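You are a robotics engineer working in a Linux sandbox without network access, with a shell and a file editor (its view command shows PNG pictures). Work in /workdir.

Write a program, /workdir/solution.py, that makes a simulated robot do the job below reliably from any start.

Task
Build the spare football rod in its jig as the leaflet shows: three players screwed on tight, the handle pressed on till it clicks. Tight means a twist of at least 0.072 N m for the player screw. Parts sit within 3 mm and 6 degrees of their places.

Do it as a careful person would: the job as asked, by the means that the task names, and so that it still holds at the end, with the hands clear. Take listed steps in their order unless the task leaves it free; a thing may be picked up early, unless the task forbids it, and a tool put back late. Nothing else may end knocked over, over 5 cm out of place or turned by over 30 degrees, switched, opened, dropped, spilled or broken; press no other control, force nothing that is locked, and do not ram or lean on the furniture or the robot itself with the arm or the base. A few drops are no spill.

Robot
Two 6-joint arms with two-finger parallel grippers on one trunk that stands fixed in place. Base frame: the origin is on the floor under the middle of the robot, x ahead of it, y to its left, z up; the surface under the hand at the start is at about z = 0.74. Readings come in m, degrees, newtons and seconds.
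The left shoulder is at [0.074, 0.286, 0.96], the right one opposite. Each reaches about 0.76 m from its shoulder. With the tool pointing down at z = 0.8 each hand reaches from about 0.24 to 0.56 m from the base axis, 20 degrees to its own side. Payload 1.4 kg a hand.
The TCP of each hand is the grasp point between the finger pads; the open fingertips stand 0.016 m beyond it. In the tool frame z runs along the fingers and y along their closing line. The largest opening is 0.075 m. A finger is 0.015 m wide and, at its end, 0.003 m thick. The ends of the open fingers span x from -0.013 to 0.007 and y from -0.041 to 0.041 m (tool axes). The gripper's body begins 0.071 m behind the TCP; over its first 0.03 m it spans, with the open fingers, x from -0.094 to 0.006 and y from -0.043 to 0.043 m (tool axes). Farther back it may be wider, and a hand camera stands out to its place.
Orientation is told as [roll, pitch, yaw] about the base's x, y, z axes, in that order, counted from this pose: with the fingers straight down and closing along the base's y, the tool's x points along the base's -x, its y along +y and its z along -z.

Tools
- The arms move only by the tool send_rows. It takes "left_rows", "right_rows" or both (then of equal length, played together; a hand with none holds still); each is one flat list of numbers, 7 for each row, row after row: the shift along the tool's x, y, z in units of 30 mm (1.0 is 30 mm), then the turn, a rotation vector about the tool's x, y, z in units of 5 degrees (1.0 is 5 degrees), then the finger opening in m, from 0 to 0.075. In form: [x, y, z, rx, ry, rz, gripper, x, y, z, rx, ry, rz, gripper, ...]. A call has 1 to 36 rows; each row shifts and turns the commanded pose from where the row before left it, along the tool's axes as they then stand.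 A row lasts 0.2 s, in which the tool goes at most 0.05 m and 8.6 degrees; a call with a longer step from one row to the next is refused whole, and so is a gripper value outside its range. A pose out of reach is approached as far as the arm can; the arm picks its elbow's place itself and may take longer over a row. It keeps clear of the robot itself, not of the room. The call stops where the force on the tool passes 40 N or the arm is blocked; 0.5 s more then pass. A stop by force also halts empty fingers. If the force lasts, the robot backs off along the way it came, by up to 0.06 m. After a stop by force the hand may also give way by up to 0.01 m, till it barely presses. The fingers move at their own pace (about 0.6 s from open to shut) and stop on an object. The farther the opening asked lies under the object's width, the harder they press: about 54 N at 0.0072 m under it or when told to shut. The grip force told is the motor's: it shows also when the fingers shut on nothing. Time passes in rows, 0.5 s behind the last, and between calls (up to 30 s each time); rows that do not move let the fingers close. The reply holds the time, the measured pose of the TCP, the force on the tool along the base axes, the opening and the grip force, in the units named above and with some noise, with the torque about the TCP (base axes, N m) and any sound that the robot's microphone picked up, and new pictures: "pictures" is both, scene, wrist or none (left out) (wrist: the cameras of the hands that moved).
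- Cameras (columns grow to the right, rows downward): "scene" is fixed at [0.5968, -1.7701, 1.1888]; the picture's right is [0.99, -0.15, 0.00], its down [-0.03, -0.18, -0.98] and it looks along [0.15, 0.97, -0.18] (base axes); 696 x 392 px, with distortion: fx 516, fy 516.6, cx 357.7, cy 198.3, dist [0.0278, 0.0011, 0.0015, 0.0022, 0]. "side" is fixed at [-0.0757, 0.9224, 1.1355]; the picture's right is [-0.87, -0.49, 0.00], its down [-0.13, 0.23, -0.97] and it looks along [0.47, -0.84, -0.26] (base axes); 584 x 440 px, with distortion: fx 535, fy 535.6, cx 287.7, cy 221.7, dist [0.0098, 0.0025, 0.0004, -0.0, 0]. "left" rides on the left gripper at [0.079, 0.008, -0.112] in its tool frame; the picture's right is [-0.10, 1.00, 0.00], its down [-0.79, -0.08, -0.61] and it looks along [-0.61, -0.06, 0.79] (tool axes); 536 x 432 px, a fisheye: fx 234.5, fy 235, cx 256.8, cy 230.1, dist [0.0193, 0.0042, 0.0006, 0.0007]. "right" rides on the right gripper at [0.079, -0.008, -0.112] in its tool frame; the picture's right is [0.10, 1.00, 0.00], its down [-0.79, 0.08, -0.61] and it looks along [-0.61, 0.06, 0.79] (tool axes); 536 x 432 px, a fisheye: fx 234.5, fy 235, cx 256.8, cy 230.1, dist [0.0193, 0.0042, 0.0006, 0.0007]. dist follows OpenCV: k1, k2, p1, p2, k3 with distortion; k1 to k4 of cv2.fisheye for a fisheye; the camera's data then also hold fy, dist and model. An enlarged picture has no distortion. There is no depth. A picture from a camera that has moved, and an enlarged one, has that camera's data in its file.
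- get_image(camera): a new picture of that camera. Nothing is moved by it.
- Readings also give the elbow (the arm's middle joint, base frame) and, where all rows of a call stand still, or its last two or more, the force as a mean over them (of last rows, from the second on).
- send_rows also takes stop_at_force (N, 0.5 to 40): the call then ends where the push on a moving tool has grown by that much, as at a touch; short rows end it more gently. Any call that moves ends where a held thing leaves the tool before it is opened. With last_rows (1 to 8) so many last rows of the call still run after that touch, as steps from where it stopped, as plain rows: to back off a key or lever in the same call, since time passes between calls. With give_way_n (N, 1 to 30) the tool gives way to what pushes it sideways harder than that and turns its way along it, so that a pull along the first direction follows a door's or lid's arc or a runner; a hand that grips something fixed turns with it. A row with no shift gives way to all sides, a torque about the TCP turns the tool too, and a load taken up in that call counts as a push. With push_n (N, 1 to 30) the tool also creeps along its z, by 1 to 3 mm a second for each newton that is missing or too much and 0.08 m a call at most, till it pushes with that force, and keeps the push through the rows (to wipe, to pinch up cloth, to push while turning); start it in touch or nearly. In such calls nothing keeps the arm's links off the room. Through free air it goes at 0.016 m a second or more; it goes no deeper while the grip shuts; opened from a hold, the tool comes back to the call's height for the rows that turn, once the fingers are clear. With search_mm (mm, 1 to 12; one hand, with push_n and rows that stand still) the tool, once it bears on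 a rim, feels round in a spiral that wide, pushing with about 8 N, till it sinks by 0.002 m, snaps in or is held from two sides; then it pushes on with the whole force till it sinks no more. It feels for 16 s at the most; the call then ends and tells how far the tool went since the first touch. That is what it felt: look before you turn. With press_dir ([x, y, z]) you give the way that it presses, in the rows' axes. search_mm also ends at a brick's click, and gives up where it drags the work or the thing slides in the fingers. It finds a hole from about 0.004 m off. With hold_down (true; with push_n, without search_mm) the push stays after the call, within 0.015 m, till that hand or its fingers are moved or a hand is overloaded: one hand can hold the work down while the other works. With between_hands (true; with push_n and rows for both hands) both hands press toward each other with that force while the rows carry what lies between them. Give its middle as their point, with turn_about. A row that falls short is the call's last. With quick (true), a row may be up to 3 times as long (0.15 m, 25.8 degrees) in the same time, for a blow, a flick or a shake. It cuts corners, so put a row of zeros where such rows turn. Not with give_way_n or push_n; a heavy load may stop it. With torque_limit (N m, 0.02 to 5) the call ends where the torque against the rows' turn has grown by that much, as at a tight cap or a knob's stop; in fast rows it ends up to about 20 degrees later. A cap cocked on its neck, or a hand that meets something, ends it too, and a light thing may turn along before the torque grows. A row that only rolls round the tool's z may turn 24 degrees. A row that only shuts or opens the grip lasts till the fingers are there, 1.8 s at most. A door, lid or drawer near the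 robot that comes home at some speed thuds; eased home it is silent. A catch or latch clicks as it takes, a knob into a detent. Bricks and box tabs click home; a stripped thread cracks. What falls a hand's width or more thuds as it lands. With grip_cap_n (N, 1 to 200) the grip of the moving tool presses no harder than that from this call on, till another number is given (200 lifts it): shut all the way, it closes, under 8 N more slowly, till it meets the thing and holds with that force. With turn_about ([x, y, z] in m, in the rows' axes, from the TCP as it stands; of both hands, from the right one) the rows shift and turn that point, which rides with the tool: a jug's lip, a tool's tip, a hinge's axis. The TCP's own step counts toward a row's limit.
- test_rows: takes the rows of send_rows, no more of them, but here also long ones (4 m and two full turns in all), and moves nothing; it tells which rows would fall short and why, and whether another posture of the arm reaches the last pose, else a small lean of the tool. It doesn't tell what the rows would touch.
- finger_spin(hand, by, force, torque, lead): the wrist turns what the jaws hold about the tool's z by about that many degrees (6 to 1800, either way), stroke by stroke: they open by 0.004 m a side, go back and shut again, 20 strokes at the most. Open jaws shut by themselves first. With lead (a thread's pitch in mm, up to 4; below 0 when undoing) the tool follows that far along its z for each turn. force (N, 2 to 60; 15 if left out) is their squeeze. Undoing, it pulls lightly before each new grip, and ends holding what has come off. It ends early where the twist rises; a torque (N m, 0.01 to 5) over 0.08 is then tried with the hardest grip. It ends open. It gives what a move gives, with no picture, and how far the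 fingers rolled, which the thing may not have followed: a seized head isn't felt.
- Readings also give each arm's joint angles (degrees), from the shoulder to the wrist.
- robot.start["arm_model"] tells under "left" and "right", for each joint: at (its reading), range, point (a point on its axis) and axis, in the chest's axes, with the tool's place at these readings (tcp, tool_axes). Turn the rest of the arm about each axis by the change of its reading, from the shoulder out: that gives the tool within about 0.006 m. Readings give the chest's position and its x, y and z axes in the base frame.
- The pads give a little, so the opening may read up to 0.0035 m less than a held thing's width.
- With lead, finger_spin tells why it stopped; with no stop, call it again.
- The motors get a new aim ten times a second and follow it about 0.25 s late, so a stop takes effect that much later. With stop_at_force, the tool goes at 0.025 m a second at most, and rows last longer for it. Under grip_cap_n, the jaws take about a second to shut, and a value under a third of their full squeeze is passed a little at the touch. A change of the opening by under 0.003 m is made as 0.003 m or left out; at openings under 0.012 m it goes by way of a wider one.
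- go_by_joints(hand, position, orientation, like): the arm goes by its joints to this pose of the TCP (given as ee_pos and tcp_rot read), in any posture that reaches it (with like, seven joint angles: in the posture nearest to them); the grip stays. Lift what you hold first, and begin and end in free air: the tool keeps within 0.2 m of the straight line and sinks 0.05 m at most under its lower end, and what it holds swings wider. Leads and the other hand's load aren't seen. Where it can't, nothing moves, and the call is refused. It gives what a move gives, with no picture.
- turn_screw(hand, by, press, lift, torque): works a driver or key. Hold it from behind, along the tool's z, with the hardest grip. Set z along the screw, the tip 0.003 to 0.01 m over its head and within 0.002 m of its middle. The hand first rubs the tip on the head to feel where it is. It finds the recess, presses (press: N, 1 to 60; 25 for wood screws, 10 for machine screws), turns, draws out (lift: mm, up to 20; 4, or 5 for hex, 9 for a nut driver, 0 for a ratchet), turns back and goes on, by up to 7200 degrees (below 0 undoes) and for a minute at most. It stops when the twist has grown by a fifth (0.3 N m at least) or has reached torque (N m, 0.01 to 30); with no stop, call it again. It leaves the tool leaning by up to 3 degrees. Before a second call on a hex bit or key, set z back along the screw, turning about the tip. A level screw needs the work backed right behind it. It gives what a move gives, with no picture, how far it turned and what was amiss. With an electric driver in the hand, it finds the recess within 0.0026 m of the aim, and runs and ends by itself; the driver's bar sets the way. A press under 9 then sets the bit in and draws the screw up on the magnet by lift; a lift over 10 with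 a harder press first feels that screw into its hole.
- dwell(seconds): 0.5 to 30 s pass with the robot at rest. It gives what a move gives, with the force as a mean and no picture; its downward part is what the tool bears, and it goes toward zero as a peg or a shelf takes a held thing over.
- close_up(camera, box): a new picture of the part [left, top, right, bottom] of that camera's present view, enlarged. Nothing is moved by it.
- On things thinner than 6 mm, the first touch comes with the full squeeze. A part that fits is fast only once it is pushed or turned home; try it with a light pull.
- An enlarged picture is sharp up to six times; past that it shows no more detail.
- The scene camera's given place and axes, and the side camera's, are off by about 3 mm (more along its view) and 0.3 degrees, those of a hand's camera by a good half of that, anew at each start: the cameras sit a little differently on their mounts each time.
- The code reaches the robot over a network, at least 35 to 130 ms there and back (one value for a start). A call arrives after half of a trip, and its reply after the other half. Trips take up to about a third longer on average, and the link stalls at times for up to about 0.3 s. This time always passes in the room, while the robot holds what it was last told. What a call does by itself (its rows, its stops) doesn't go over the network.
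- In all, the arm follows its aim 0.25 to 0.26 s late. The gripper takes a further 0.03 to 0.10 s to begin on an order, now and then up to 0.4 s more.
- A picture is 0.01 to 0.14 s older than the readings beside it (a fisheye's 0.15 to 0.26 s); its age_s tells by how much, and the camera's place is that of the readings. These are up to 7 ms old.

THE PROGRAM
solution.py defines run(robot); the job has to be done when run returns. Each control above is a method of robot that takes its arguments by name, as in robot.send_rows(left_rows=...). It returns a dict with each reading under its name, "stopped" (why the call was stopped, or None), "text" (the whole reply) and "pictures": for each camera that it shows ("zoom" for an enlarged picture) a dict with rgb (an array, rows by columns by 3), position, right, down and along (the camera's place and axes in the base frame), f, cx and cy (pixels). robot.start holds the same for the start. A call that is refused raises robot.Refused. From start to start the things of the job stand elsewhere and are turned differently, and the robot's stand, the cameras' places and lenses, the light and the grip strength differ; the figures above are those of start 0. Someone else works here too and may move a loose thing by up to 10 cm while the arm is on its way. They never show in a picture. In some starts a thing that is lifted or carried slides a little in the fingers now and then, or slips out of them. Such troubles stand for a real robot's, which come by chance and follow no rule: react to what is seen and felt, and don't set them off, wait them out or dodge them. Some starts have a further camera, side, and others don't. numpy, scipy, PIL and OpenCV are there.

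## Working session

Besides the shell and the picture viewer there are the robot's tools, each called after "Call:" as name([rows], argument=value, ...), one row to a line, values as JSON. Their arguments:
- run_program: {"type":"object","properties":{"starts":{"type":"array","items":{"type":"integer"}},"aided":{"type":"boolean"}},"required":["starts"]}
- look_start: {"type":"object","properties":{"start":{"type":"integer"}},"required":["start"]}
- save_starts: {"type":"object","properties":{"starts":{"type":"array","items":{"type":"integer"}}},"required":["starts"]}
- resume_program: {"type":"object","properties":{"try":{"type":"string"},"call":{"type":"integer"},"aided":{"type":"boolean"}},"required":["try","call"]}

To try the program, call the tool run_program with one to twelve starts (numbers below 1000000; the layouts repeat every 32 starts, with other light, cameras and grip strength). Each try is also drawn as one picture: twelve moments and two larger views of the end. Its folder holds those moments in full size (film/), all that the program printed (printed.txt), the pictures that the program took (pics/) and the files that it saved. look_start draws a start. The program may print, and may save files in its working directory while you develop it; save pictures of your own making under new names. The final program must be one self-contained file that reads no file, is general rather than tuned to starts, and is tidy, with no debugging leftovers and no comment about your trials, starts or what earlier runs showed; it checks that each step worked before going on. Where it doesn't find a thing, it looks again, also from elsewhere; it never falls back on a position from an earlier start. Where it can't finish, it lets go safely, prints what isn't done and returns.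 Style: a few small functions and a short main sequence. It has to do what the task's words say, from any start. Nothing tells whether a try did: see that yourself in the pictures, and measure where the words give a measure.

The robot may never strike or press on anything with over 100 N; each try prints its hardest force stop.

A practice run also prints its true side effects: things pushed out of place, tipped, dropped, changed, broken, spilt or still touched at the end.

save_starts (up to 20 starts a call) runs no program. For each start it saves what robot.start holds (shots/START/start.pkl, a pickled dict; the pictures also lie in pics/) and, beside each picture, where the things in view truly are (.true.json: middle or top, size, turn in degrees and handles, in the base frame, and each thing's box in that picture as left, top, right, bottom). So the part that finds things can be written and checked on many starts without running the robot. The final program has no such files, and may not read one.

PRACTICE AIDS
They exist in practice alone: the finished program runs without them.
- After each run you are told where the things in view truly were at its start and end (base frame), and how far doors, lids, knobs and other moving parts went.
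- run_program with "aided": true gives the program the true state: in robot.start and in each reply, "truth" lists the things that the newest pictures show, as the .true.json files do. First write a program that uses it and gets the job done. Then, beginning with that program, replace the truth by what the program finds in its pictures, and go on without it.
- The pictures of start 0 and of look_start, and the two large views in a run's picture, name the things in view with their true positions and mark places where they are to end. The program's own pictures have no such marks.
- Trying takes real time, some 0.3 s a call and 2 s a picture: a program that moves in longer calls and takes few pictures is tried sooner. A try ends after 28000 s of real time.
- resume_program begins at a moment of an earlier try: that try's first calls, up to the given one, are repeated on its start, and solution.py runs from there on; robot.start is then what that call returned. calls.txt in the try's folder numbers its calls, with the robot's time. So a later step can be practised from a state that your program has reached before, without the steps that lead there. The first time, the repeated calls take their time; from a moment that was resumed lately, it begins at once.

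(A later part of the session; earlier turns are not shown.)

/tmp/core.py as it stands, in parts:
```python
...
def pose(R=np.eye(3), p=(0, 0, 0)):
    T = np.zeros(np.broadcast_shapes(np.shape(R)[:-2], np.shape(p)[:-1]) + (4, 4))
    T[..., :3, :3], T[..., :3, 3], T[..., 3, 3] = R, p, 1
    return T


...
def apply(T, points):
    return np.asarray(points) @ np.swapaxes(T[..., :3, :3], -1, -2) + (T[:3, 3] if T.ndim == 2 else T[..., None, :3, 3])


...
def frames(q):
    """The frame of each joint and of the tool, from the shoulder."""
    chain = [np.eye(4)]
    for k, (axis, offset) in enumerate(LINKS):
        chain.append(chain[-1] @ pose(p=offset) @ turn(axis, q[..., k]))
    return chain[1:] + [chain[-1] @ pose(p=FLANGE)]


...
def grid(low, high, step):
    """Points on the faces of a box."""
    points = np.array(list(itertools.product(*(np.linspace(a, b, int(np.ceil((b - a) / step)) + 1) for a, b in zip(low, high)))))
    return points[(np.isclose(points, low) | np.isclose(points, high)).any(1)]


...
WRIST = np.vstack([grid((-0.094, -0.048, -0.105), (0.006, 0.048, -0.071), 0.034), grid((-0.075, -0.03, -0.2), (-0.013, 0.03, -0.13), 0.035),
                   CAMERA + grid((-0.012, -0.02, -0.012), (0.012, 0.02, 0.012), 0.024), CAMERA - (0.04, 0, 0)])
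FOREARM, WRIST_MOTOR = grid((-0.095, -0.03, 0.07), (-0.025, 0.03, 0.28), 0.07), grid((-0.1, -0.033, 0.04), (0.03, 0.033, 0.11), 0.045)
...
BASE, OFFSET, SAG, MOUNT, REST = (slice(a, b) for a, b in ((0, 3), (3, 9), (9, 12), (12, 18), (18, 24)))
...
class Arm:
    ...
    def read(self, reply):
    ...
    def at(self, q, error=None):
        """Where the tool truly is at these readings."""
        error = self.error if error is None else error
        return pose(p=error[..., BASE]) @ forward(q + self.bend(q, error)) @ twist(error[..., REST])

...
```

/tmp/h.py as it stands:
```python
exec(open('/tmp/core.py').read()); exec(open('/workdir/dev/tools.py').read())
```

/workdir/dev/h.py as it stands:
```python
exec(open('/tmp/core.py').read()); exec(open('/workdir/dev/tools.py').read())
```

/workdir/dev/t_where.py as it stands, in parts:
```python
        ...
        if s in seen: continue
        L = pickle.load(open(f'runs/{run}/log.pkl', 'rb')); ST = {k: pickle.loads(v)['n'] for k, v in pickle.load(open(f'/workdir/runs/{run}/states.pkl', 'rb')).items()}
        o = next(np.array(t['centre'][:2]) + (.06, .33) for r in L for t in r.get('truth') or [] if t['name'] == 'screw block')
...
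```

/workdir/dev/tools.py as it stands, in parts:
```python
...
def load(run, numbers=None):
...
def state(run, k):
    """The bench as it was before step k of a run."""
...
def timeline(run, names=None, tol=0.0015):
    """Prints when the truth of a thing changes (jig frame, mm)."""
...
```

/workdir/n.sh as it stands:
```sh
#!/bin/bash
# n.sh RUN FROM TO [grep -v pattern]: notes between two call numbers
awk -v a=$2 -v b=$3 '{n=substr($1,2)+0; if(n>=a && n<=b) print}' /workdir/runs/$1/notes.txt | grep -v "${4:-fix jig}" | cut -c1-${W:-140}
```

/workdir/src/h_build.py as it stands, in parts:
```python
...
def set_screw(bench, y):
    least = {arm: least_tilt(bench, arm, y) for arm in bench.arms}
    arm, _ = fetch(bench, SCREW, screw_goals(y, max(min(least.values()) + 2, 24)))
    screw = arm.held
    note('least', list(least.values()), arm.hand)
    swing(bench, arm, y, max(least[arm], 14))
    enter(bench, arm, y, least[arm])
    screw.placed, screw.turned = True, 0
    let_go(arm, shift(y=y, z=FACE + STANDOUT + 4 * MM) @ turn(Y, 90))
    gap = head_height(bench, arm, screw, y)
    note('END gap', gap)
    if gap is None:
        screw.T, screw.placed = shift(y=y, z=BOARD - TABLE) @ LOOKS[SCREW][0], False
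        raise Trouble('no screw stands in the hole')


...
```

```bash
cd /workdir; W=150 ./n.sh 040_start21 0 2000 | grep -E "swing|swung|hold|scan|PLAN|least|TROU|peck|STEP|END"
```

```text
[363] STEP 10 setting the left screw clock 520.8 520.8
[366] PLAN 11.8 right screw (-118.9 -352.6 -39.2 | 0.0 4.4 123.3) grip (14.6 1.6 12.3 | 4.3 0.0 -90.0) 0.047 to (-153.0 -237.5 -39.2 | 0.0 4.4 30.0) F
[389] PLAN 0.0 left screw (-157.1 -243.1 -39.2 | -0.1 4.3 29.0) grip (0.6 0.0 12.4 | 0.0 26.3 180.0) 0.021 to (0.0 190.0 45.0 | 180.0 66.0 -60.0) True
[408] least [6, 40] left
[416] swing [3.9 0.3 3. ] [3. 0. 0.] 27.2 [4.1, -0.6, 1.0] 0.0082 15.3
[417] swing [ 0.3 -0.8  3.4] [7.  0.  2.1] 20.2 [2.7, 0.1, -1.6] 0.0082 15.1
[421] swung 20.17022773516916 (-5.0 0.0 9.7 | -180.0 -69.8 -0.0)
[424] hold 13.8 (-3.4 0.1 9.9 | -179.4 -76.2 -0.6)
[424] scan 0.25 71.0
[425] peck 0 [-1.   0.5  0.8  0.2  0.1 -0.4] miss [-0.6  0.3 -1.3]
[426] hold 13.9 (-3.3 0.1 9.9 | -179.6 -76.1 -0.5)
[426] scan 0.0 70.0
[427] peck 1 [ 2.2 -1.   0.4 -0.2 -0.3 -0.3] miss [ 0.2 -0.1  1.8]
[428] hold 13.1 (-3.3 0.1 9.8 | 178.8 -76.9 1.2)
[428] scan 0.25 69.0
[430] peck 2 [ 2.9  0.5  0.3  0.5 -0.6  0.3] miss [ 1.1 -0.   3.1]
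[431] hold 14.0 (-3.4 0.5 9.9 | -178.6 -76.0 -1.4)
[431] scan 0.25 69.0
[433] peck 3 [-2.1 -0.9 -7.4 -0.3  0.1  0.2] miss [ 0.5 -0.3  1.8]
[436] hold 22.1 (-3.5 0.7 10.2 | -175.5 -67.8 -4.7)
[440] END gap 0.0031931754794184888
[440] STEP 11 setting the right screw clock 628.0 566.8
[445] PLAN 9.2 right screw (-102.8 -382.7 -39.2 | -0.0 4.4 -174.8) grip (5.7 -0.0 12.1 | 0.0 9.4 180.0) 0.021 to (0.0 -190.0 45.0 | 180.0 66.0 -30.0) 
[460] least [22, 10] right
[468] swing [ 2.9 -1.9  0.9] [3. 0. 0.] 22.4 [5.4, 2.5, -1.1] 0.0083 15.3
[469] swing [-1.4 -1.   1. ] [7.  0.  0.6] 13.3 [5.5, 2.6, -0.8] 0.0083 15.1
[473] swung 13.27883108529428 (-6.7 0.0 9.4 | -180.0 -76.7 -0.0)
[476] hold 13.4 (-6.5 -0.4 8.7 | 172.9 -76.4 7.3)
[476] scan 0.25 69.0
[477] peck 0 [ 0.1  1.3  4.2 -0.1 -0.3 -0.1] miss [0.  0.8 0.7]
[478] hold 13.7 (-6.5 -0.4 8.7 | 171.8 -76.1 8.4)
[478] scan 0.0 75.0
[479] peck 1 [ 0.7  1.1  0.7  0.  -0.3  0.1] miss [0.4 1.2 3.1]
[480] hold 13.8 (-6.6 -0.5 8.6 | 171.8 -76.1 8.5)
[480] scan 0.5 70.0
[482] peck 2 [ 0.1 -0.9 -0.2  0.   0.  -0.1] miss [0.4 0.9 3.9]
[483] hold 13.8 (-6.6 -0.3 8.4 | 173.3 -76.1 6.9)
[483] scan 0.0 70.0
[485] peck 3 [-0.7 -0.9 -3.8 -0.1 -0.3 -0.1] miss [0.2 0.7 3.4]
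[489] hold 20.9 (-6.5 -0.6 8.3 | 169.4 -68.7 11.0)
[493] END gap 0.004463796250602432
[493] STEP 12 setting the middle screw clock 633.4 694.4
[496] PLAN 14.9 right screw (131.6 -298.3 -39.3 | -0.0 4.3 -171.6) grip (8.8 -0.0 12.8 | 0.0 -25.6 180.0) 0.025 to (-140.0 25.0 -39.2 | 0.0 4.3 -90.0)
[524] PLAN 3.0 left screw (-135.8 19.0 -39.2 | 0.0 4.4 -93.6) grip (4.2 -0.0 12.4 | 0.0 14.3 180.0) 0.021 to (0.0 0.0 45.0 | 180.0 66.0 -60.0) True
[535] least [6, 36] left
[543] swing [3.3 0.6 4.4] [3. 0. 0.] 26.5 [3.9, -1.2, -0.3] 0.0082 15.3
[544] swing [ 1.7 -1.4  3.2] [7.  0.  3.1] 22.9 [4.0, -1.9, 0.2] 0.0082 15.5
[545] swing [-2.3 -1.2  0.9] [11.   0.   5.3] 12.7 [4.6, -2.4, -0.7] 0.0082 15.1
[549] swung 12.668824891645219 (-5.6 0.0 9.5 | -180.0 -77.3 -0.0)
[552] hold 5.0 (-3.6 0.5 10.0 | -175.4 -85.0 -4.6)
[552] scan 0.25 95.0
[553] peck 0 [ 0.5 -0.1  4.2  0.1 -0.2  0.2] miss [ 0.3 -0.   0.7]
[554] hold 4.8 (-3.4 0.4 9.9 | -174.6 -85.1 -5.4)
[554] scan 0.0 77.0
[555] peck 1 [ 1.7 -0.1  0.  -0.3 -0.1 -0.1] miss [ 0.9 -0.1  2.8]
[556] hold 5.9 (-3.4 0.4 9.8 | -175.5 -84.1 -4.5)
[556] scan -1.75 58.0
[558] peck 2 [-0.3 -0.1 -5.  -0.4  0.  -0.1] miss [ 0.8 -0.1  2.3]
[561] hold 5.0 (-3.5 0.5 10.0 | -172.8 -85.0 -7.2)
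[565] END gap 0.0033082888774376828
[565] STEP 13 tightening the left screw clock 791.0 734.0
```

```bash
cd /workdir; sed -i 's/max(least\[arm\], 14))/max(least[arm], 20))/' src/h_build.py; python3 mkstate.py 039_start19 12 13; ./build.sh dev/hooks.py dev/state.py
```

```text
call 469
```

Call:
resume_program(try="039_start19", call=469, aided=true)

```text
start 19: the program ran to its end; ended at 1130 s after 266 calls; force stops 0; side effects: none; picture: runs/041_start19/film.png
truly, at the start (base frame, m): drilled steel rod middle [0.627, 0.241, 0.762], turned 87.0 degrees; player back half middle [0.311, 0.501, 0.749], turned 2.0 degrees; player front half middle [0.368, 0.015, 0.747], turned 171.0 degrees; player back half middle [0.343, 0.384, 0.749], turned -74.0 degrees; player front half middle [0.343, -0.104, 0.747], turned -127.0 degrees; player back half middle [0.353, 0.226, 0.749], turned -8.0 degrees; player front half middle [0.444, -0.313, 0.747], turned 178.0 degrees; player screw middle [0.313, 0.039, 0.743], turned 141.0 degrees; rod handle middle [0.552, -0.167, 0.756], turned -91.0 degrees; screw block middle [0.435, -0.14, 0.75], turned -90.0 degrees; electric cross screwdriver middle [0.55, -0.291, 0.899], turned 0.0 degrees; way bar (green end pushed in: it drives in; red: o middle [0.55, -0.295, 0.848], slid to 0.005 (shut -0.005, open 0.005); electric cross screwdriver shaft middle [0.55, -0.29, 0.795], turned to -0.0 degrees (shut 0.0, open 360.0); tool block middle [0.55, -0.29, 0.775], turned 0.0 degrees; rod rest middle [0.627, 0.241, 0.751], turned -93.0 degrees
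truly, at the end (base frame, m): drilled steel rod middle [0.495, 0.16, 0.784], turned 3.0 degrees; player back half middle [0.474, 0.191, 0.779], turned -90.0 degrees; player front half middle [0.475, 0.379, 0.791], turned -91.0 degrees; player back half middle [0.475, 0.38, 0.779], turned -90.0 degrees; player front half middle [0.475, 0.0, 0.791], turned -90.0 degrees; player back half middle [0.475, 0.001, 0.779], turned -90.0 degrees; player front half middle [0.475, 0.189, 0.791], turned -91.0 degrees; player screw middle [0.495, 0.38, 0.791], turned -156.0 degrees; player screw middle [0.697, -0.02, 0.743], turned -8.0 degrees; rod handle middle [0.552, -0.167, 0.756], turned -91.0 degrees; cross screwdriver middle [0.498, 0.594, 0.755], turned -2.0 degrees; electric cross screwdriver middle [0.553, -0.292, 0.899], turned -2.0 degrees; way bar (green end pushed in: it drives in; red: o middle [0.551, -0.296, 0.848], slid to 0.005 (shut -0.005, open 0.005)
truly, parts that move: way bar (green end pushed in: it drives in; red: o slides from -5 (shut) to 5 (open) mm: 5 at the start, 5 to 5 on the way, 5 at the end; electric cross screwdriver shaft turns from 0 (shut) to 360 (open) degrees: -0 at the start, -0 to -0 on the way, 0 at the end
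setting the middle screw: it is not where it was
setting the middle screw: the fingers did not shut on it
setting the middle screw: the fingers did not shut on it
setting the middle screw: it is not where it was
setting the middle screw: it is not where it was
setting the middle screw: it is not where it was
setting the middle screw: it is not where it was
setting the middle screw: it is not where it was
undone ['setting the middle screw']
```

```bash
cd /workdir; W=175 ./n.sh 041_start19 0 2000 | grep -vE "refine (t|s)block" | head -70; python3 - <<'E'
exec(open('/workdir/dev/h.py').read())
timeline('041_start19', ['player screw', 'tool block', 'electric cross screwdriver'], 0.002)
E
```

```text
[469] STEP 12 setting the middle screw clock 722.3 722.3
[472] v0 near screw 0.75 (234.0 -298.3 -39.2 | -0.0 4.4 91.2) moved [1.4 0.2 0.2 0.7 0.1 4.1]
[472] v0 refine screw 0.76 (232.0 -298.9 -39.2 | -0.1 4.4 89.4) moved [-0.6  2.  -0.  -0.   0.  -1.8]
[472] PLAN 38.7 right screw (232.0 -298.9 -39.2 | -0.1 4.4 89.4) grip (10.4 9.1 18.8 | -26.9 -50.0 -24.8) 0.0498 to (-140.0 -95.0 -39.2 | 0.0 4.3 90.0) False
[476] v1 near screw 0.31 (237.1 -298.5 -39.2 | 0.0 4.4 101.5) moved [ 0.4 -5.   0.  -0.8 -0.  12. ]
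[476] TROUBLE setting the middle screw it is not where it was
[479] STEP 112 setting the middle screw clock 722.3 733.3
[482] v2 near screw 0.71 (236.0 -298.8 -39.2 | 0.0 4.3 89.5) moved [ 0.1 -3.9 -0.   0.1 -0.   0. ]
[482] v2 refine screw 0.77 (235.1 -299.3 -39.2 | 0.0 4.4 89.8) moved [-0.5  0.9 -0.   0.   0.   0.3]
[482] PUSH OUT right (235.1 -299.3 -39.2 | 0.0 4.4 89.8) (231.5 -312.8 -32.2 | 55.0 1.4 -73.0) [-0.38  0.93  0.  ]
[486] v3 near screw 0.67 (238.2 -297.2 -39.2 | 0.0 4.4 105.8) moved [ 2.1 -3.1  0.1 -1.2 -0.  16. ]
[486] v3 refine screw 0.46 (234.5 -297.7 -39.2 | -1.0 4.2 92.0) moved [  0.5   3.7  -0.    0.   -0.  -13.8]
[497] v4 near screw 0.70 (225.9 -266.3 -39.2 | 0.0 4.3 101.8) moved [ 8.7  0.7  0.7  0.3  0.  -4. ]
[497] v4 refine screw 0.59 (228.2 -265.3 -39.2 | 0.7 4.3 110.4) moved [ 0.5 -2.4  0.   0.   0.   8.6]
[497] PUSH OUT right (228.2 -265.3 -39.2 | 0.7 4.3 110.4) (232.4 -280.5 -32.2 | 55.0 1.4 -73.0) [-0.68  0.73  0.  ]
[501] v5 near screw 0.77 (231.0 -263.9 -39.2 | 0.0 4.4 118.3) moved [ 0.4 -3.2  0.1 -1.3  0.1  7.9]
[501] v5 refine screw 0.41 (228.3 -263.6 -39.4 | -0.6 4.3 110.9) moved [ 1.5  2.3 -0.  -0.  -0.  -7.5]
[511] v6 near screw 0.75 (215.4 -243.1 -39.2 | 0.0 4.3 106.3) moved [  1.9  -2.3   0.1   0.9   0.  -12. ]
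[511] v6 refine screw 0.70 (217.8 -242.8 -39.2 | 0.4 4.3 111.6) moved [-0.4 -2.3  0.   0.   0.   5.3]
[511] PUSH OUT right (217.8 -242.8 -39.2 | 0.4 4.3 111.6) (226.4 -250.1 -30.7 | -53.6 -28.5 107.9) [-0.92  0.4   0.  ]
[515] v7 near screw 0.40 (216.6 -244.6 -39.2 | 0.0 4.4 107.6) moved [-1.2  1.8 -0.1 -0.1 -0.  -4. ]
[515] v7 refine screw 0.68 (218.0 -241.6 -39.2 | -0.0 4.3 107.1) moved [ 2.4 -2.3  0.1 -0.  -0.  -0.5]
[528] v8 near screw 0.83 (182.3 -222.9 -39.2 | 0.0 4.3 67.1) moved [ 12.5  10.    1.    3.1   0.  -39.9]
[528] v8 refine screw 0.77 (183.3 -220.9 -39.4 | -0.2 4.4 64.9) moved [ 2.3 -0.2  0.  -0.   0.  -2.2]
[528] PLAN 29.1 right screw (183.3 -220.9 -39.4 | -0.2 4.4 64.9) grip (4.7 5.5 14.1 | -32.1 -50.0 24.1) 0.0251 to (-140.0 -65.0 -39.2 | 0.0 4.3 90.0) False
[532] v9 near screw 0.54 (180.8 -219.8 -39.2 | 0.0 4.4 60.9) moved [-0.2  2.7  0.1  0.5  0.  -4. ]
[532] v9 refine screw 0.61 (183.1 -217.7 -39.3 | 0.2 4.4 63.7) moved [ 3.  -1.   0.1 -0.   0.   2.8]
[534] v10 near screw 0.47 (182.8 -218.3 -39.2 | 0.0 4.3 59.7) moved [-0.6  0.   0.1  0.1 -0.  -4. ]
[534] v10 refine screw 0.39 (183.7 -218.9 -39.2 | -0.0 4.3 59.2) moved [-0.1 -1.1 -0.   0.  -0.  -0.5]
[541] grip off [-0.7  0.4 -1.8  0.4 -0.1 -0.2] q [ 22.  75.  50.   4.  18. -35.]
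[542] width 0.0
[542] TROUBLE setting the middle screw the fingers did not shut on it
[545] STEP 212 setting the middle screw clock 722.3 834.8
[548] v11 near screw 0.75 (184.2 -222.7 -39.2 | 0.0 4.4 67.7) moved [-3.  -3.4 -1.8 -0.6  0.   8. ]
[548] v11 refine screw 0.67 (183.7 -222.1 -39.2 | -0.4 4.3 62.3) moved [ 0.4  0.7 -0.  -0.   0.  -5.4]
[548] PLAN 43.5 right screw (183.7 -222.1 -39.2 | -0.4 4.3 62.3) grip (5.2 5.4 14.8 | -29.3 -45.7 20.3) 0.0251 to (-140.0 -65.0 -39.2 | 0.0 4.3 90.0) False
[552] v12 near screw 0.61 (181.9 -221.4 -39.2 | 0.0 4.4 66.3) moved [-0.2  1.9  0.   0.1 -0.   4. ]
[552] v12 refine screw 0.46 (181.4 -219.7 -39.3 | -0.3 4.3 63.0) moved [ 1.4  1.1  0.   0.  -0.  -3.4]
[555] v13 near screw 0.74 (180.4 -220.9 -39.2 | 0.0 4.3 62.3) moved [-0.2  1.5 -0.   0.3  0.  -4. ]
[555] v13 refine screw 0.53 (181.1 -221.1 -39.2 | 0.1 4.4 63.6) moved [ 0.2 -0.6  0.  -0.   0.   1.3]
[556] grip off [-1.   0.4 -1.3  0.1 -0.1 -0.1] q [ 22.  78.  40.  16.  18. -39.]
[557] width 0.0
[557] TROUBLE setting the middle screw the fingers did not shut on it
[560] STEP 312 setting the middle screw clock 722.3 854.4
[609] v28 near screw 0.73 (204.1 -226.8 -39.2 | -0.0 4.4 100.0) moved [-0.6 -4.7 -0.  -0.9  0.  12. ]
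[609] v28 refine screw 0.64 (199.7 -225.5 -39.4 | -1.0 4.2 86.6) moved [  2.    4.1  -0.    0.   -0.  -13.3]
[612] v29 near screw 0.00 (170.0 506.0 -39.2 | 0.0 4.4 -180.0) moved [  10.   -20.     0.8   13.7   -0.  -179.5]
[615] v30 near screw 0.00 (201.3 509.1 -39.2 | 0.0 4.3 -12.0) moved [ 45.3  23.7   3.4 -13.7   0.  179.5]
[617] v31 near screw 0.00 (218.4 477.4 -39.2 | -0.0 4.4 76.0) moved [  54.1  -14.6    4.1   13.7   -0.  -179.5]
[623] v32 near screw 0.00 (-233.6 -234.4 -39.2 | 0.0 4.3 -76.0) moved [ 13.2  15.5   1.  -13.7  -0.  179.5]
[626] v33 near screw 0.60 (197.0 -227.4 -39.2 | 0.0 4.4 82.7) moved [-2.1  2.6  0.1  1.3  0.2 -3.9]
[626] v33 refine screw 0.75 (199.6 -226.0 -39.3 | 0.4 4.3 88.6) moved [ 1.8 -2.4  0.   0.   0.   5.9]
[626] PLAN 34.8 right screw (199.6 -226.0 -39.3 | 0.4 4.3 88.6) grip (8.2 8.4 16.6 | -28.6 -50.3 -8.5) 0.0376 to (-140.0 -65.0 -39.2 | 0.0 4.3 90.0) False
[630] v34 near screw 0.36 (199.9 -227.5 -39.2 | 0.0 4.3 88.5) moved [-1.5 -0.3 -0.  -0.4  0.  -0. ]
[630] TROUBLE setting the middle screw it is not where it was
[633] STEP 412 setting the middle screw clock 956.6 978.9
[636] v35 near screw 0.53 (201.4 -225.9 -39.2 | 0.0 4.3 84.5) moved [ 0.1 -1.8  0.1 -0.1 -0.  -4. ]
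[636] v35 refine screw 0.76 (203.3 -225.2 -39.2 | 0.4 4.4 89.2) moved [ 0.9 -1.8  0.   0.   0.   4.6]
[636] PLAN 50.2 right screw (203.3 -225.2 -39.2 | 0.4 4.4 89.2) grip (8.2 8.4 16.6 | -28.6 -50.3 -8.5) 0.0376 to (-140.0 -65.0 -39.2 | 0.0 4.3 90.0) False
[640] v36 near screw 0.34 (199.5 -228.2 -39.2 | 0.0 4.4 89.2) moved [-3.   3.7 -0.2 -0.4 -0.  -0. ]
[640] TROUBLE setting the middle screw it is not where it was
[643] STEP 512 setting the middle screw clock 956.6 989.6
[646] v37 near screw 0.60 (200.5 -225.6 -39.2 | 0.0 4.3 85.2) moved [-0.5  2.8 -0.  -0.  -0.  -4. ]
[646] v37 refine screw 0.73 (202.7 -224.8 -39.2 | 0.4 4.4 89.8) moved [ 1.  -2.2  0.   0.   0.   4.6]
[646] PLAN 65.5 right screw (202.7 -224.8 -39.2 | 0.4 4.4 89.8) grip (8.2 8.4 16.6 | -28.6 -50.3 -8.5) 0.0376 to (-147.5 -63.0 -39.2 | 0.0 4.3 60.0) False
[650] v38 near screw 0.34 (200.0 -227.3 -39.2 | 0.0 4.4 89.8) moved [-2.5  2.7 -0.2 -0.4 -0.  -0. ]
[650] TROUBLE setting the middle screw it is not where it was
[653] STEP 612 setting the middle screw clock 956.6 1000.5
[706] v53 near screw 0.65 (198.4 -227.4 -39.2 | 0.0 4.3 84.0) moved [-0.5  1.  -0.   0.3  0.  -4. ]
[706] v53 refine screw 0.74 (200.1 -226.4 -39.3 | 0.3 4.4 88.6) moved [ 1.1 -1.5  0.   0.   0.   4.6]
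v0 [472] player screw [  0. 190.   7.] -156.0 {'tilt': 0, 'foot_top_z': [0.775, 0.806]}
v0 [472] player screw [ 237. -281.  -41.] 159.0 {'tilt': 85, 'foot_top_z': [0.736, 0.75]}
v0 [472] electric cross screwdriver shaft [  55. -480.   11.] None {'moves': 'turns', 'axis': [0.0, -0.01, 1.0], 'pivot': [0.55, -0.29, 0.746], 'now': -0.0, 'shut_open': [0.0, 360.0]}
v0 [472] tool block [  55. -480.   -9.] 0.0 {'tilt': 0, 'foot_top_z': [0.74, 0.81]}
v0 [472] electric cross screwdriver [  55. -481.  115.] 0.0 {'tilt': 0, 'foot_top_z': [0.832, 0.966]}
v4 [497] player screw [ 225. -248.  -41.] 175.0 {'tilt': 85, 'foot_top_z': [0.736, 0.75]}
v4 [497] electric cross screwdriver [  58. -482.  115.] -2.0 {'tilt': 2, 'foot_top_z': [0.831, 0.967]}
v6 [511] player screw [ 214. -226.  -41.] 177.0 {'tilt': 85, 'foot_top_z': [0.736, 0.75]}
v8 [528] player screw [ 190. -206.  -41.] 155.0 {'tilt': 85, 'foot_top_z': [0.736, 0.75]}
v17 [574] player screw [   0. -189.    7.] 163.0 {'tilt': 0, 'foot_top_z': [0.775, 0.806]}
v18 [577] player screw [ 202. -210.  -41.] -8.0 {'tilt': 85, 'foot_top_z': [0.736, 0.75]}
```

```bash
cd /workdir; python3 - <<'E'
exec(open('/workdir/dev/h.py').read())
M = pickle.load(open('runs/041_start19/moves.pkl', 'rb')); b = state('041_start19', 12); arm = b.arms[1]
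L = pickle.load(open('runs/041_start19/log.pkl', 'rb'))
for k in range(5): print(k, L[k]['n'], [(t['centre'], t.get('yaw')) for t in L[k]['truth'] if t['name'] == 'electric cross screwdriver'])
def dist(P):
    d = np.maximum(np.abs(P - (0.055, -0.481, 0.1)) - (0.023, 0.023, 0.085), 0); return np.linalg.norm(d, axis=-1)
for m in M:
    if 469 <= m['n'] <= 497 and m['hand'] == 'right':
        q = np.vstack([m['q0'], m['aims'], m['q']]); q = np.vstack([np.linspace(a, c, 4) for a, c in zip(q, q[1:])])
        ch = frames(q + arm.error[OFFSET]); base = arm.error[BASE]; out = {}
        out['fore'] = dist(apply(ch[2], FOREARM) + base); out['motor'] = dist(apply(ch[3], WRIST_MOTOR) + base); out['wrist'] = dist(apply(arm.at(q), WRIST))
        out['j4'] = dist(ch[3][:, None, :3, 3] + base); out['j5'] = dist(ch[4][:, None, :3, 3] + base); out['elbow'] = dist(ch[2][:, None, :3, 3] + base)
        print(m['n'], m['q'].round(), (m['q'] - m['aims'][-1]).round(1), m['force'], {k: round(v.min() * 1000) for k, v in out.items()})
E
ls runs/041_start19/film
```

```text
0 472 [([0.55, -0.291, 0.899], 0.0)]
1 476 [([0.55, -0.291, 0.899], 0.0)]
2 482 [([0.55, -0.291, 0.899], 0.0)]
3 486 [([0.55, -0.291, 0.899], 0.0)]
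4 497 [([0.553, -0.292, 0.899], -2.0)]
471 [16. 64. 48. 22.  1.  4.] [ 0.1 -1.7  1.3 -0.3 -0.6  0.5] [-2.7, 0.4, 0.5] {'fore': 84, 'motor': 84, 'wrist': 85, 'j4': 128, 'j5': 130, 'elbow': 246}
474 [ 18.  72.  46.  10.   9. -29.] [-0.3 -1.2  0.9  0.5 -0.7  0.6] [-7.5, -2.3, 1.6] {'fore': 85, 'motor': 85, 'wrist': 72, 'j4': 128, 'j5': 131, 'elbow': 230}
475 [ 18.  72.  45.   9.  10. -29.] [-0.3 -0.9  0.2  0.3 -0.4  0.5] [-1.1, -1.4, 0.3] {'fore': 88, 'motor': 102, 'wrist': 72, 'j4': 130, 'j5': 151, 'elbow': 230}
477 [ 18.  72.  45.   9.  10. -29.] [-0.2 -0.9  0.2  0.2 -0.5  0.5] [-0.8, -1.2, 0.7] {'fore': 88, 'motor': 103, 'wrist': 74, 'j4': 130, 'j5': 151, 'elbow': 230}
479 [ 19.  67.  48.  12.   9. -28.] [-0.4  1.3 -0.6 -0.4  0.6 -0.5] [4.6, 0.0, -1.0] {'fore': 88, 'motor': 103, 'wrist': 74, 'j4': 131, 'j5': 152, 'elbow': 231}
481 [16. 65. 50. 21.  1.  4.] [ 0.2  1.   0.1 -0.9  0.5 -0.5] [4.0, 0.7, -0.7] {'fore': 87, 'motor': 85, 'wrist': 72, 'j4': 129, 'j5': 130, 'elbow': 248}
483 [16. 64. 50. 21.  1.  4.] [ 0.1  0.9  0.2 -0.3  0.3 -0.3] [2.7, 1.0, -1.6] {'fore': 86, 'motor': 84, 'wrist': 86, 'j4': 129, 'j5': 130, 'elbow': 252}
485 [  8.  68.  72. -14.   9.  90.] [ 0.2 -1.  -0.2  0.4  0.4 -0.5] [-0.6, 0.6, 1.2] {'fore': 11, 'motor': 9, 'wrist': 7, 'j4': 41, 'j5': 49, 'elbow': 227}
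487 [  9.  74.  63. -11.   8.  90.] [-0.3 -1.2  1.3 -1.1  0.1  0.3] [-6.1, -1.2, 1.9] {'fore': 12, 'motor': 11, 'wrist': 8, 'j4': 42, 'j5': 51, 'elbow': 210}
488 [ 9. 80. 53. -8.  9. 91.] [-0.1 -1.4  1.1 -1.   0.5  0.3] [-10.0, -1.8, 4.4] {'fore': 21, 'motor': 20, 'wrist': 18, 'j4': 50, 'j5': 65, 'elbow': 198}
489 [ 9. 79. 54. -8.  8. 90.] [-0.1 -1.2  0.7 -0.8  0.5  0.1] [-6.0, -1.0, 1.7] {'fore': 21, 'motor': 21, 'wrist': 19, 'j4': 51, 'j5': 65, 'elbow': 199}
491 [ 13.  78.  58. -12.   4.  93.] [-0.6  0.8 -0.3 -1.2  0.  -0.2] [4.3, 1.2, -2.0] {'fore': 24, 'motor': 24, 'wrist': 22, 'j4': 54, 'j5': 75, 'elbow': 201}
492 [ 13.  78.  58. -12.   4.  93.] [-0.6  0.8 -0.3 -1.1  0.1 -0.2] [4.9, 0.5, -1.3] {'fore': 57, 'motor': 59, 'wrist': 60, 'j4': 87, 'j5': 105, 'elbow': 210}
494 [ 13.  67.  76. -19.   4.  93.] [-0.2  1.2 -0.2  0.3  0.  -0.1] [4.1, 0.4, -3.6] {'fore': 52, 'motor': 50, 'wrist': 51, 'j4': 82, 'j5': 93, 'elbow': 210}
496 [19. 65. 49. 21.  1.  3.] [-0.3  1.2  0.6 -0.5  0.3  0.4] [-5.7, -2.0, -1.2] {'fore': 52, 'motor': 50, 'wrist': 51, 'j4': 82, 'j5': 93, 'elbow': 237}
00_0s.png
01_50s.png
02_80s.png
03_122s.png
04_203s.png
05_286s.png
06_363s.png
07_505s.png
08_700s.png
09_918s.png
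10_1018s.png
11_1130s.png
```

```bash
cd /workdir; cat > dev/t_driver.py <<'E'
exec(open('/workdir/dev/h.py').read())
import os
def dist(P):
    d = np.maximum(np.abs(P - (0.055, -0.481, 0.1)) - (0.023, 0.023, 0.085), 0); return np.linalg.norm(d, axis=-1)
F2, M2 = grid((-0.095, -0.03, 0.07), (-0.025, 0.03, 0.28), 0.015), grid((-0.1, -0.033, 0.04), (0.03, 0.033, 0.11), 0.015)
W2 = grid((-0.075, -0.03, -0.2), (-0.013, 0.03, -0.13), 0.015); W3 = grid((-0.094, -0.048, -0.105), (0.006, 0.048, -0.071), 0.015)
for run in sorted(r for r in os.listdir('runs') if r[:3] in sys.argv[1].split(',')):
    M = pickle.load(open(f'runs/{run}/moves.pkl', 'rb')); ST = pickle.load(open(f'runs/{run}/states.pkl', 'rb')); arm = state(run, max(k for k in ST if k < 100)).arms[1]
    L = pickle.load(open(f'runs/{run}/log.pkl', 'rb')); seen = [(r['n'], t['centre']) for r in L for t in r.get('truth') or [] if t['name'] == 'electric cross screwdriver']
    moved = [n for n, c in seen if np.abs(np.subtract(c, seen[0][1])).max() > 0.0015][:1]
    best = {}
    for m in M:
        if m['hand'] == 'right' and m['n'] > 40:
            q = np.vstack([m['q0'], m['aims'], m['q']]); ch = frames(q + arm.error[OFFSET]); base = arm.error[BASE]
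            for k, P, T in (('fore', F2, pose(p=base) @ ch[2]), ('motor', M2, pose(p=base) @ ch[3]), ('wrist', W2, arm.at(q)), ('palm', W3, arm.at(q))):
                d = dist(apply(T, P)); i = np.unravel_index(d.argmin(), d.shape)
                if d.min() < best.get(k, (1,))[0]: best[k] = (d.min(), m['n'], P[i[1]])
    print(run, moved, ' '.join('%s %.0f [%d] %s' % (k, d * 1000, n, (p * 1000).round().astype(int)) for k, (d, n, p) in best.items() if d < 0.022))
E
python3 dev/t_driver.py 038,039,041,037
```

```text
037_start4 [] motor 13 [296] [-100   -7  110] palm 4 [536] [ -8 -48 -71]
038_start10 [] wrist 22 [105] [ -13  -30 -158] palm 6 [105] [   6  -48 -105]
038_start11 [] motor 13 [518] [-100  -33   54] wrist 22 [238] [ -13  -30 -172] palm 4 [238] [   6  -48 -105]
038_start2 [] motor 16 [392] [-100  -33  110] palm 14 [377] [-65  48 -82]
038_start32 [] motor 15 [316] [-100   33  110] palm 19 [316] [ -94   48 -105]
038_start33 [] palm 14 [326] [ -94  -48 -105]
038_start35 [] motor 8 [351] [-100   33  110] palm 18 [342] [-94  48 -71]
038_start36 [] motor 10 [363] [-100   -7  110] palm 16 [580] [  6 -48 -71]
038_start5 [] motor 14 [1211] [-100  -33  110] wrist 20 [727] [ -75  -30 -186] palm 10 [674] [  6 -48 -82]
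038_start6 [] fore 21 [208] [-67 -30 280] motor 11 [397] [-71  33 110] wrist 16 [208] [ -75   30 -200] palm 20 [234] [ -51  -48 -105]
038_start7 [] motor 11 [423] [-100  -33  110] palm 6 [1276] [-94 -48 -71]
038_start8 [] motor 19 [366] [-100  -33   82] palm 14 [394] [-37 -48 -94]
038_start9 [] wrist 20 [1116] [ -75  -30 -200] palm 14 [1119] [-94 -48 -71]
039_start10 [] palm 9 [99] [-94  -7 -71]
039_start12 [] motor 13 [465] [-100  -33   96] palm 18 [1177] [-94  34 -71]
039_start13 [] palm 11 [1249] [-94  48 -71]
039_start14 [] motor 16 [349] [-100  -33  110] palm 10 [650] [ -8  48 -71]
039_start15 [] motor 17 [364] [-86  33 110] palm 10 [596] [-23  48 -71]
039_start16 [] palm 16 [276] [   6  -48 -105]
039_start17 [] palm 15 [429] [-80  48 -71]
039_start18 [] motor 17 [361] [-100  -33   96] palm 14 [268] [-94 -48 -71]
039_start19 [] motor 11 [330] [-86  33 110] palm 8 [498] [  6 -48 -82]
039_start20 [] motor 17 [358] [-100  -33  110] palm 7 [579] [  6 -48 -71]
039_start21 [] motor 18 [335] [-86  33 110] palm 22 [332] [-51  48 -71]
039_start6 [] motor 12 [420] [-100   33  110] palm 21 [248] [ -51  -48 -105]
041_start19 [497] fore 10 [485] [-81 -30 224] motor 9 [485] [ 30 -33  40] wrist 7 [485] [ -75  -30 -200] palm 9 [579] [  6 -48 -82]
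```

```bash
cd /workdir; wc -l src/*.py
```

```text
   163 src/a_geometry.py
   205 src/b_vision.py
   166 src/c_shapes.py
   248 src/d_arm.py
   133 src/e_bench.py
   251 src/f_find.py
   350 src/g_carry.py
   431 src/h_build.py
    54 src/i_main.py
  2001 total
```

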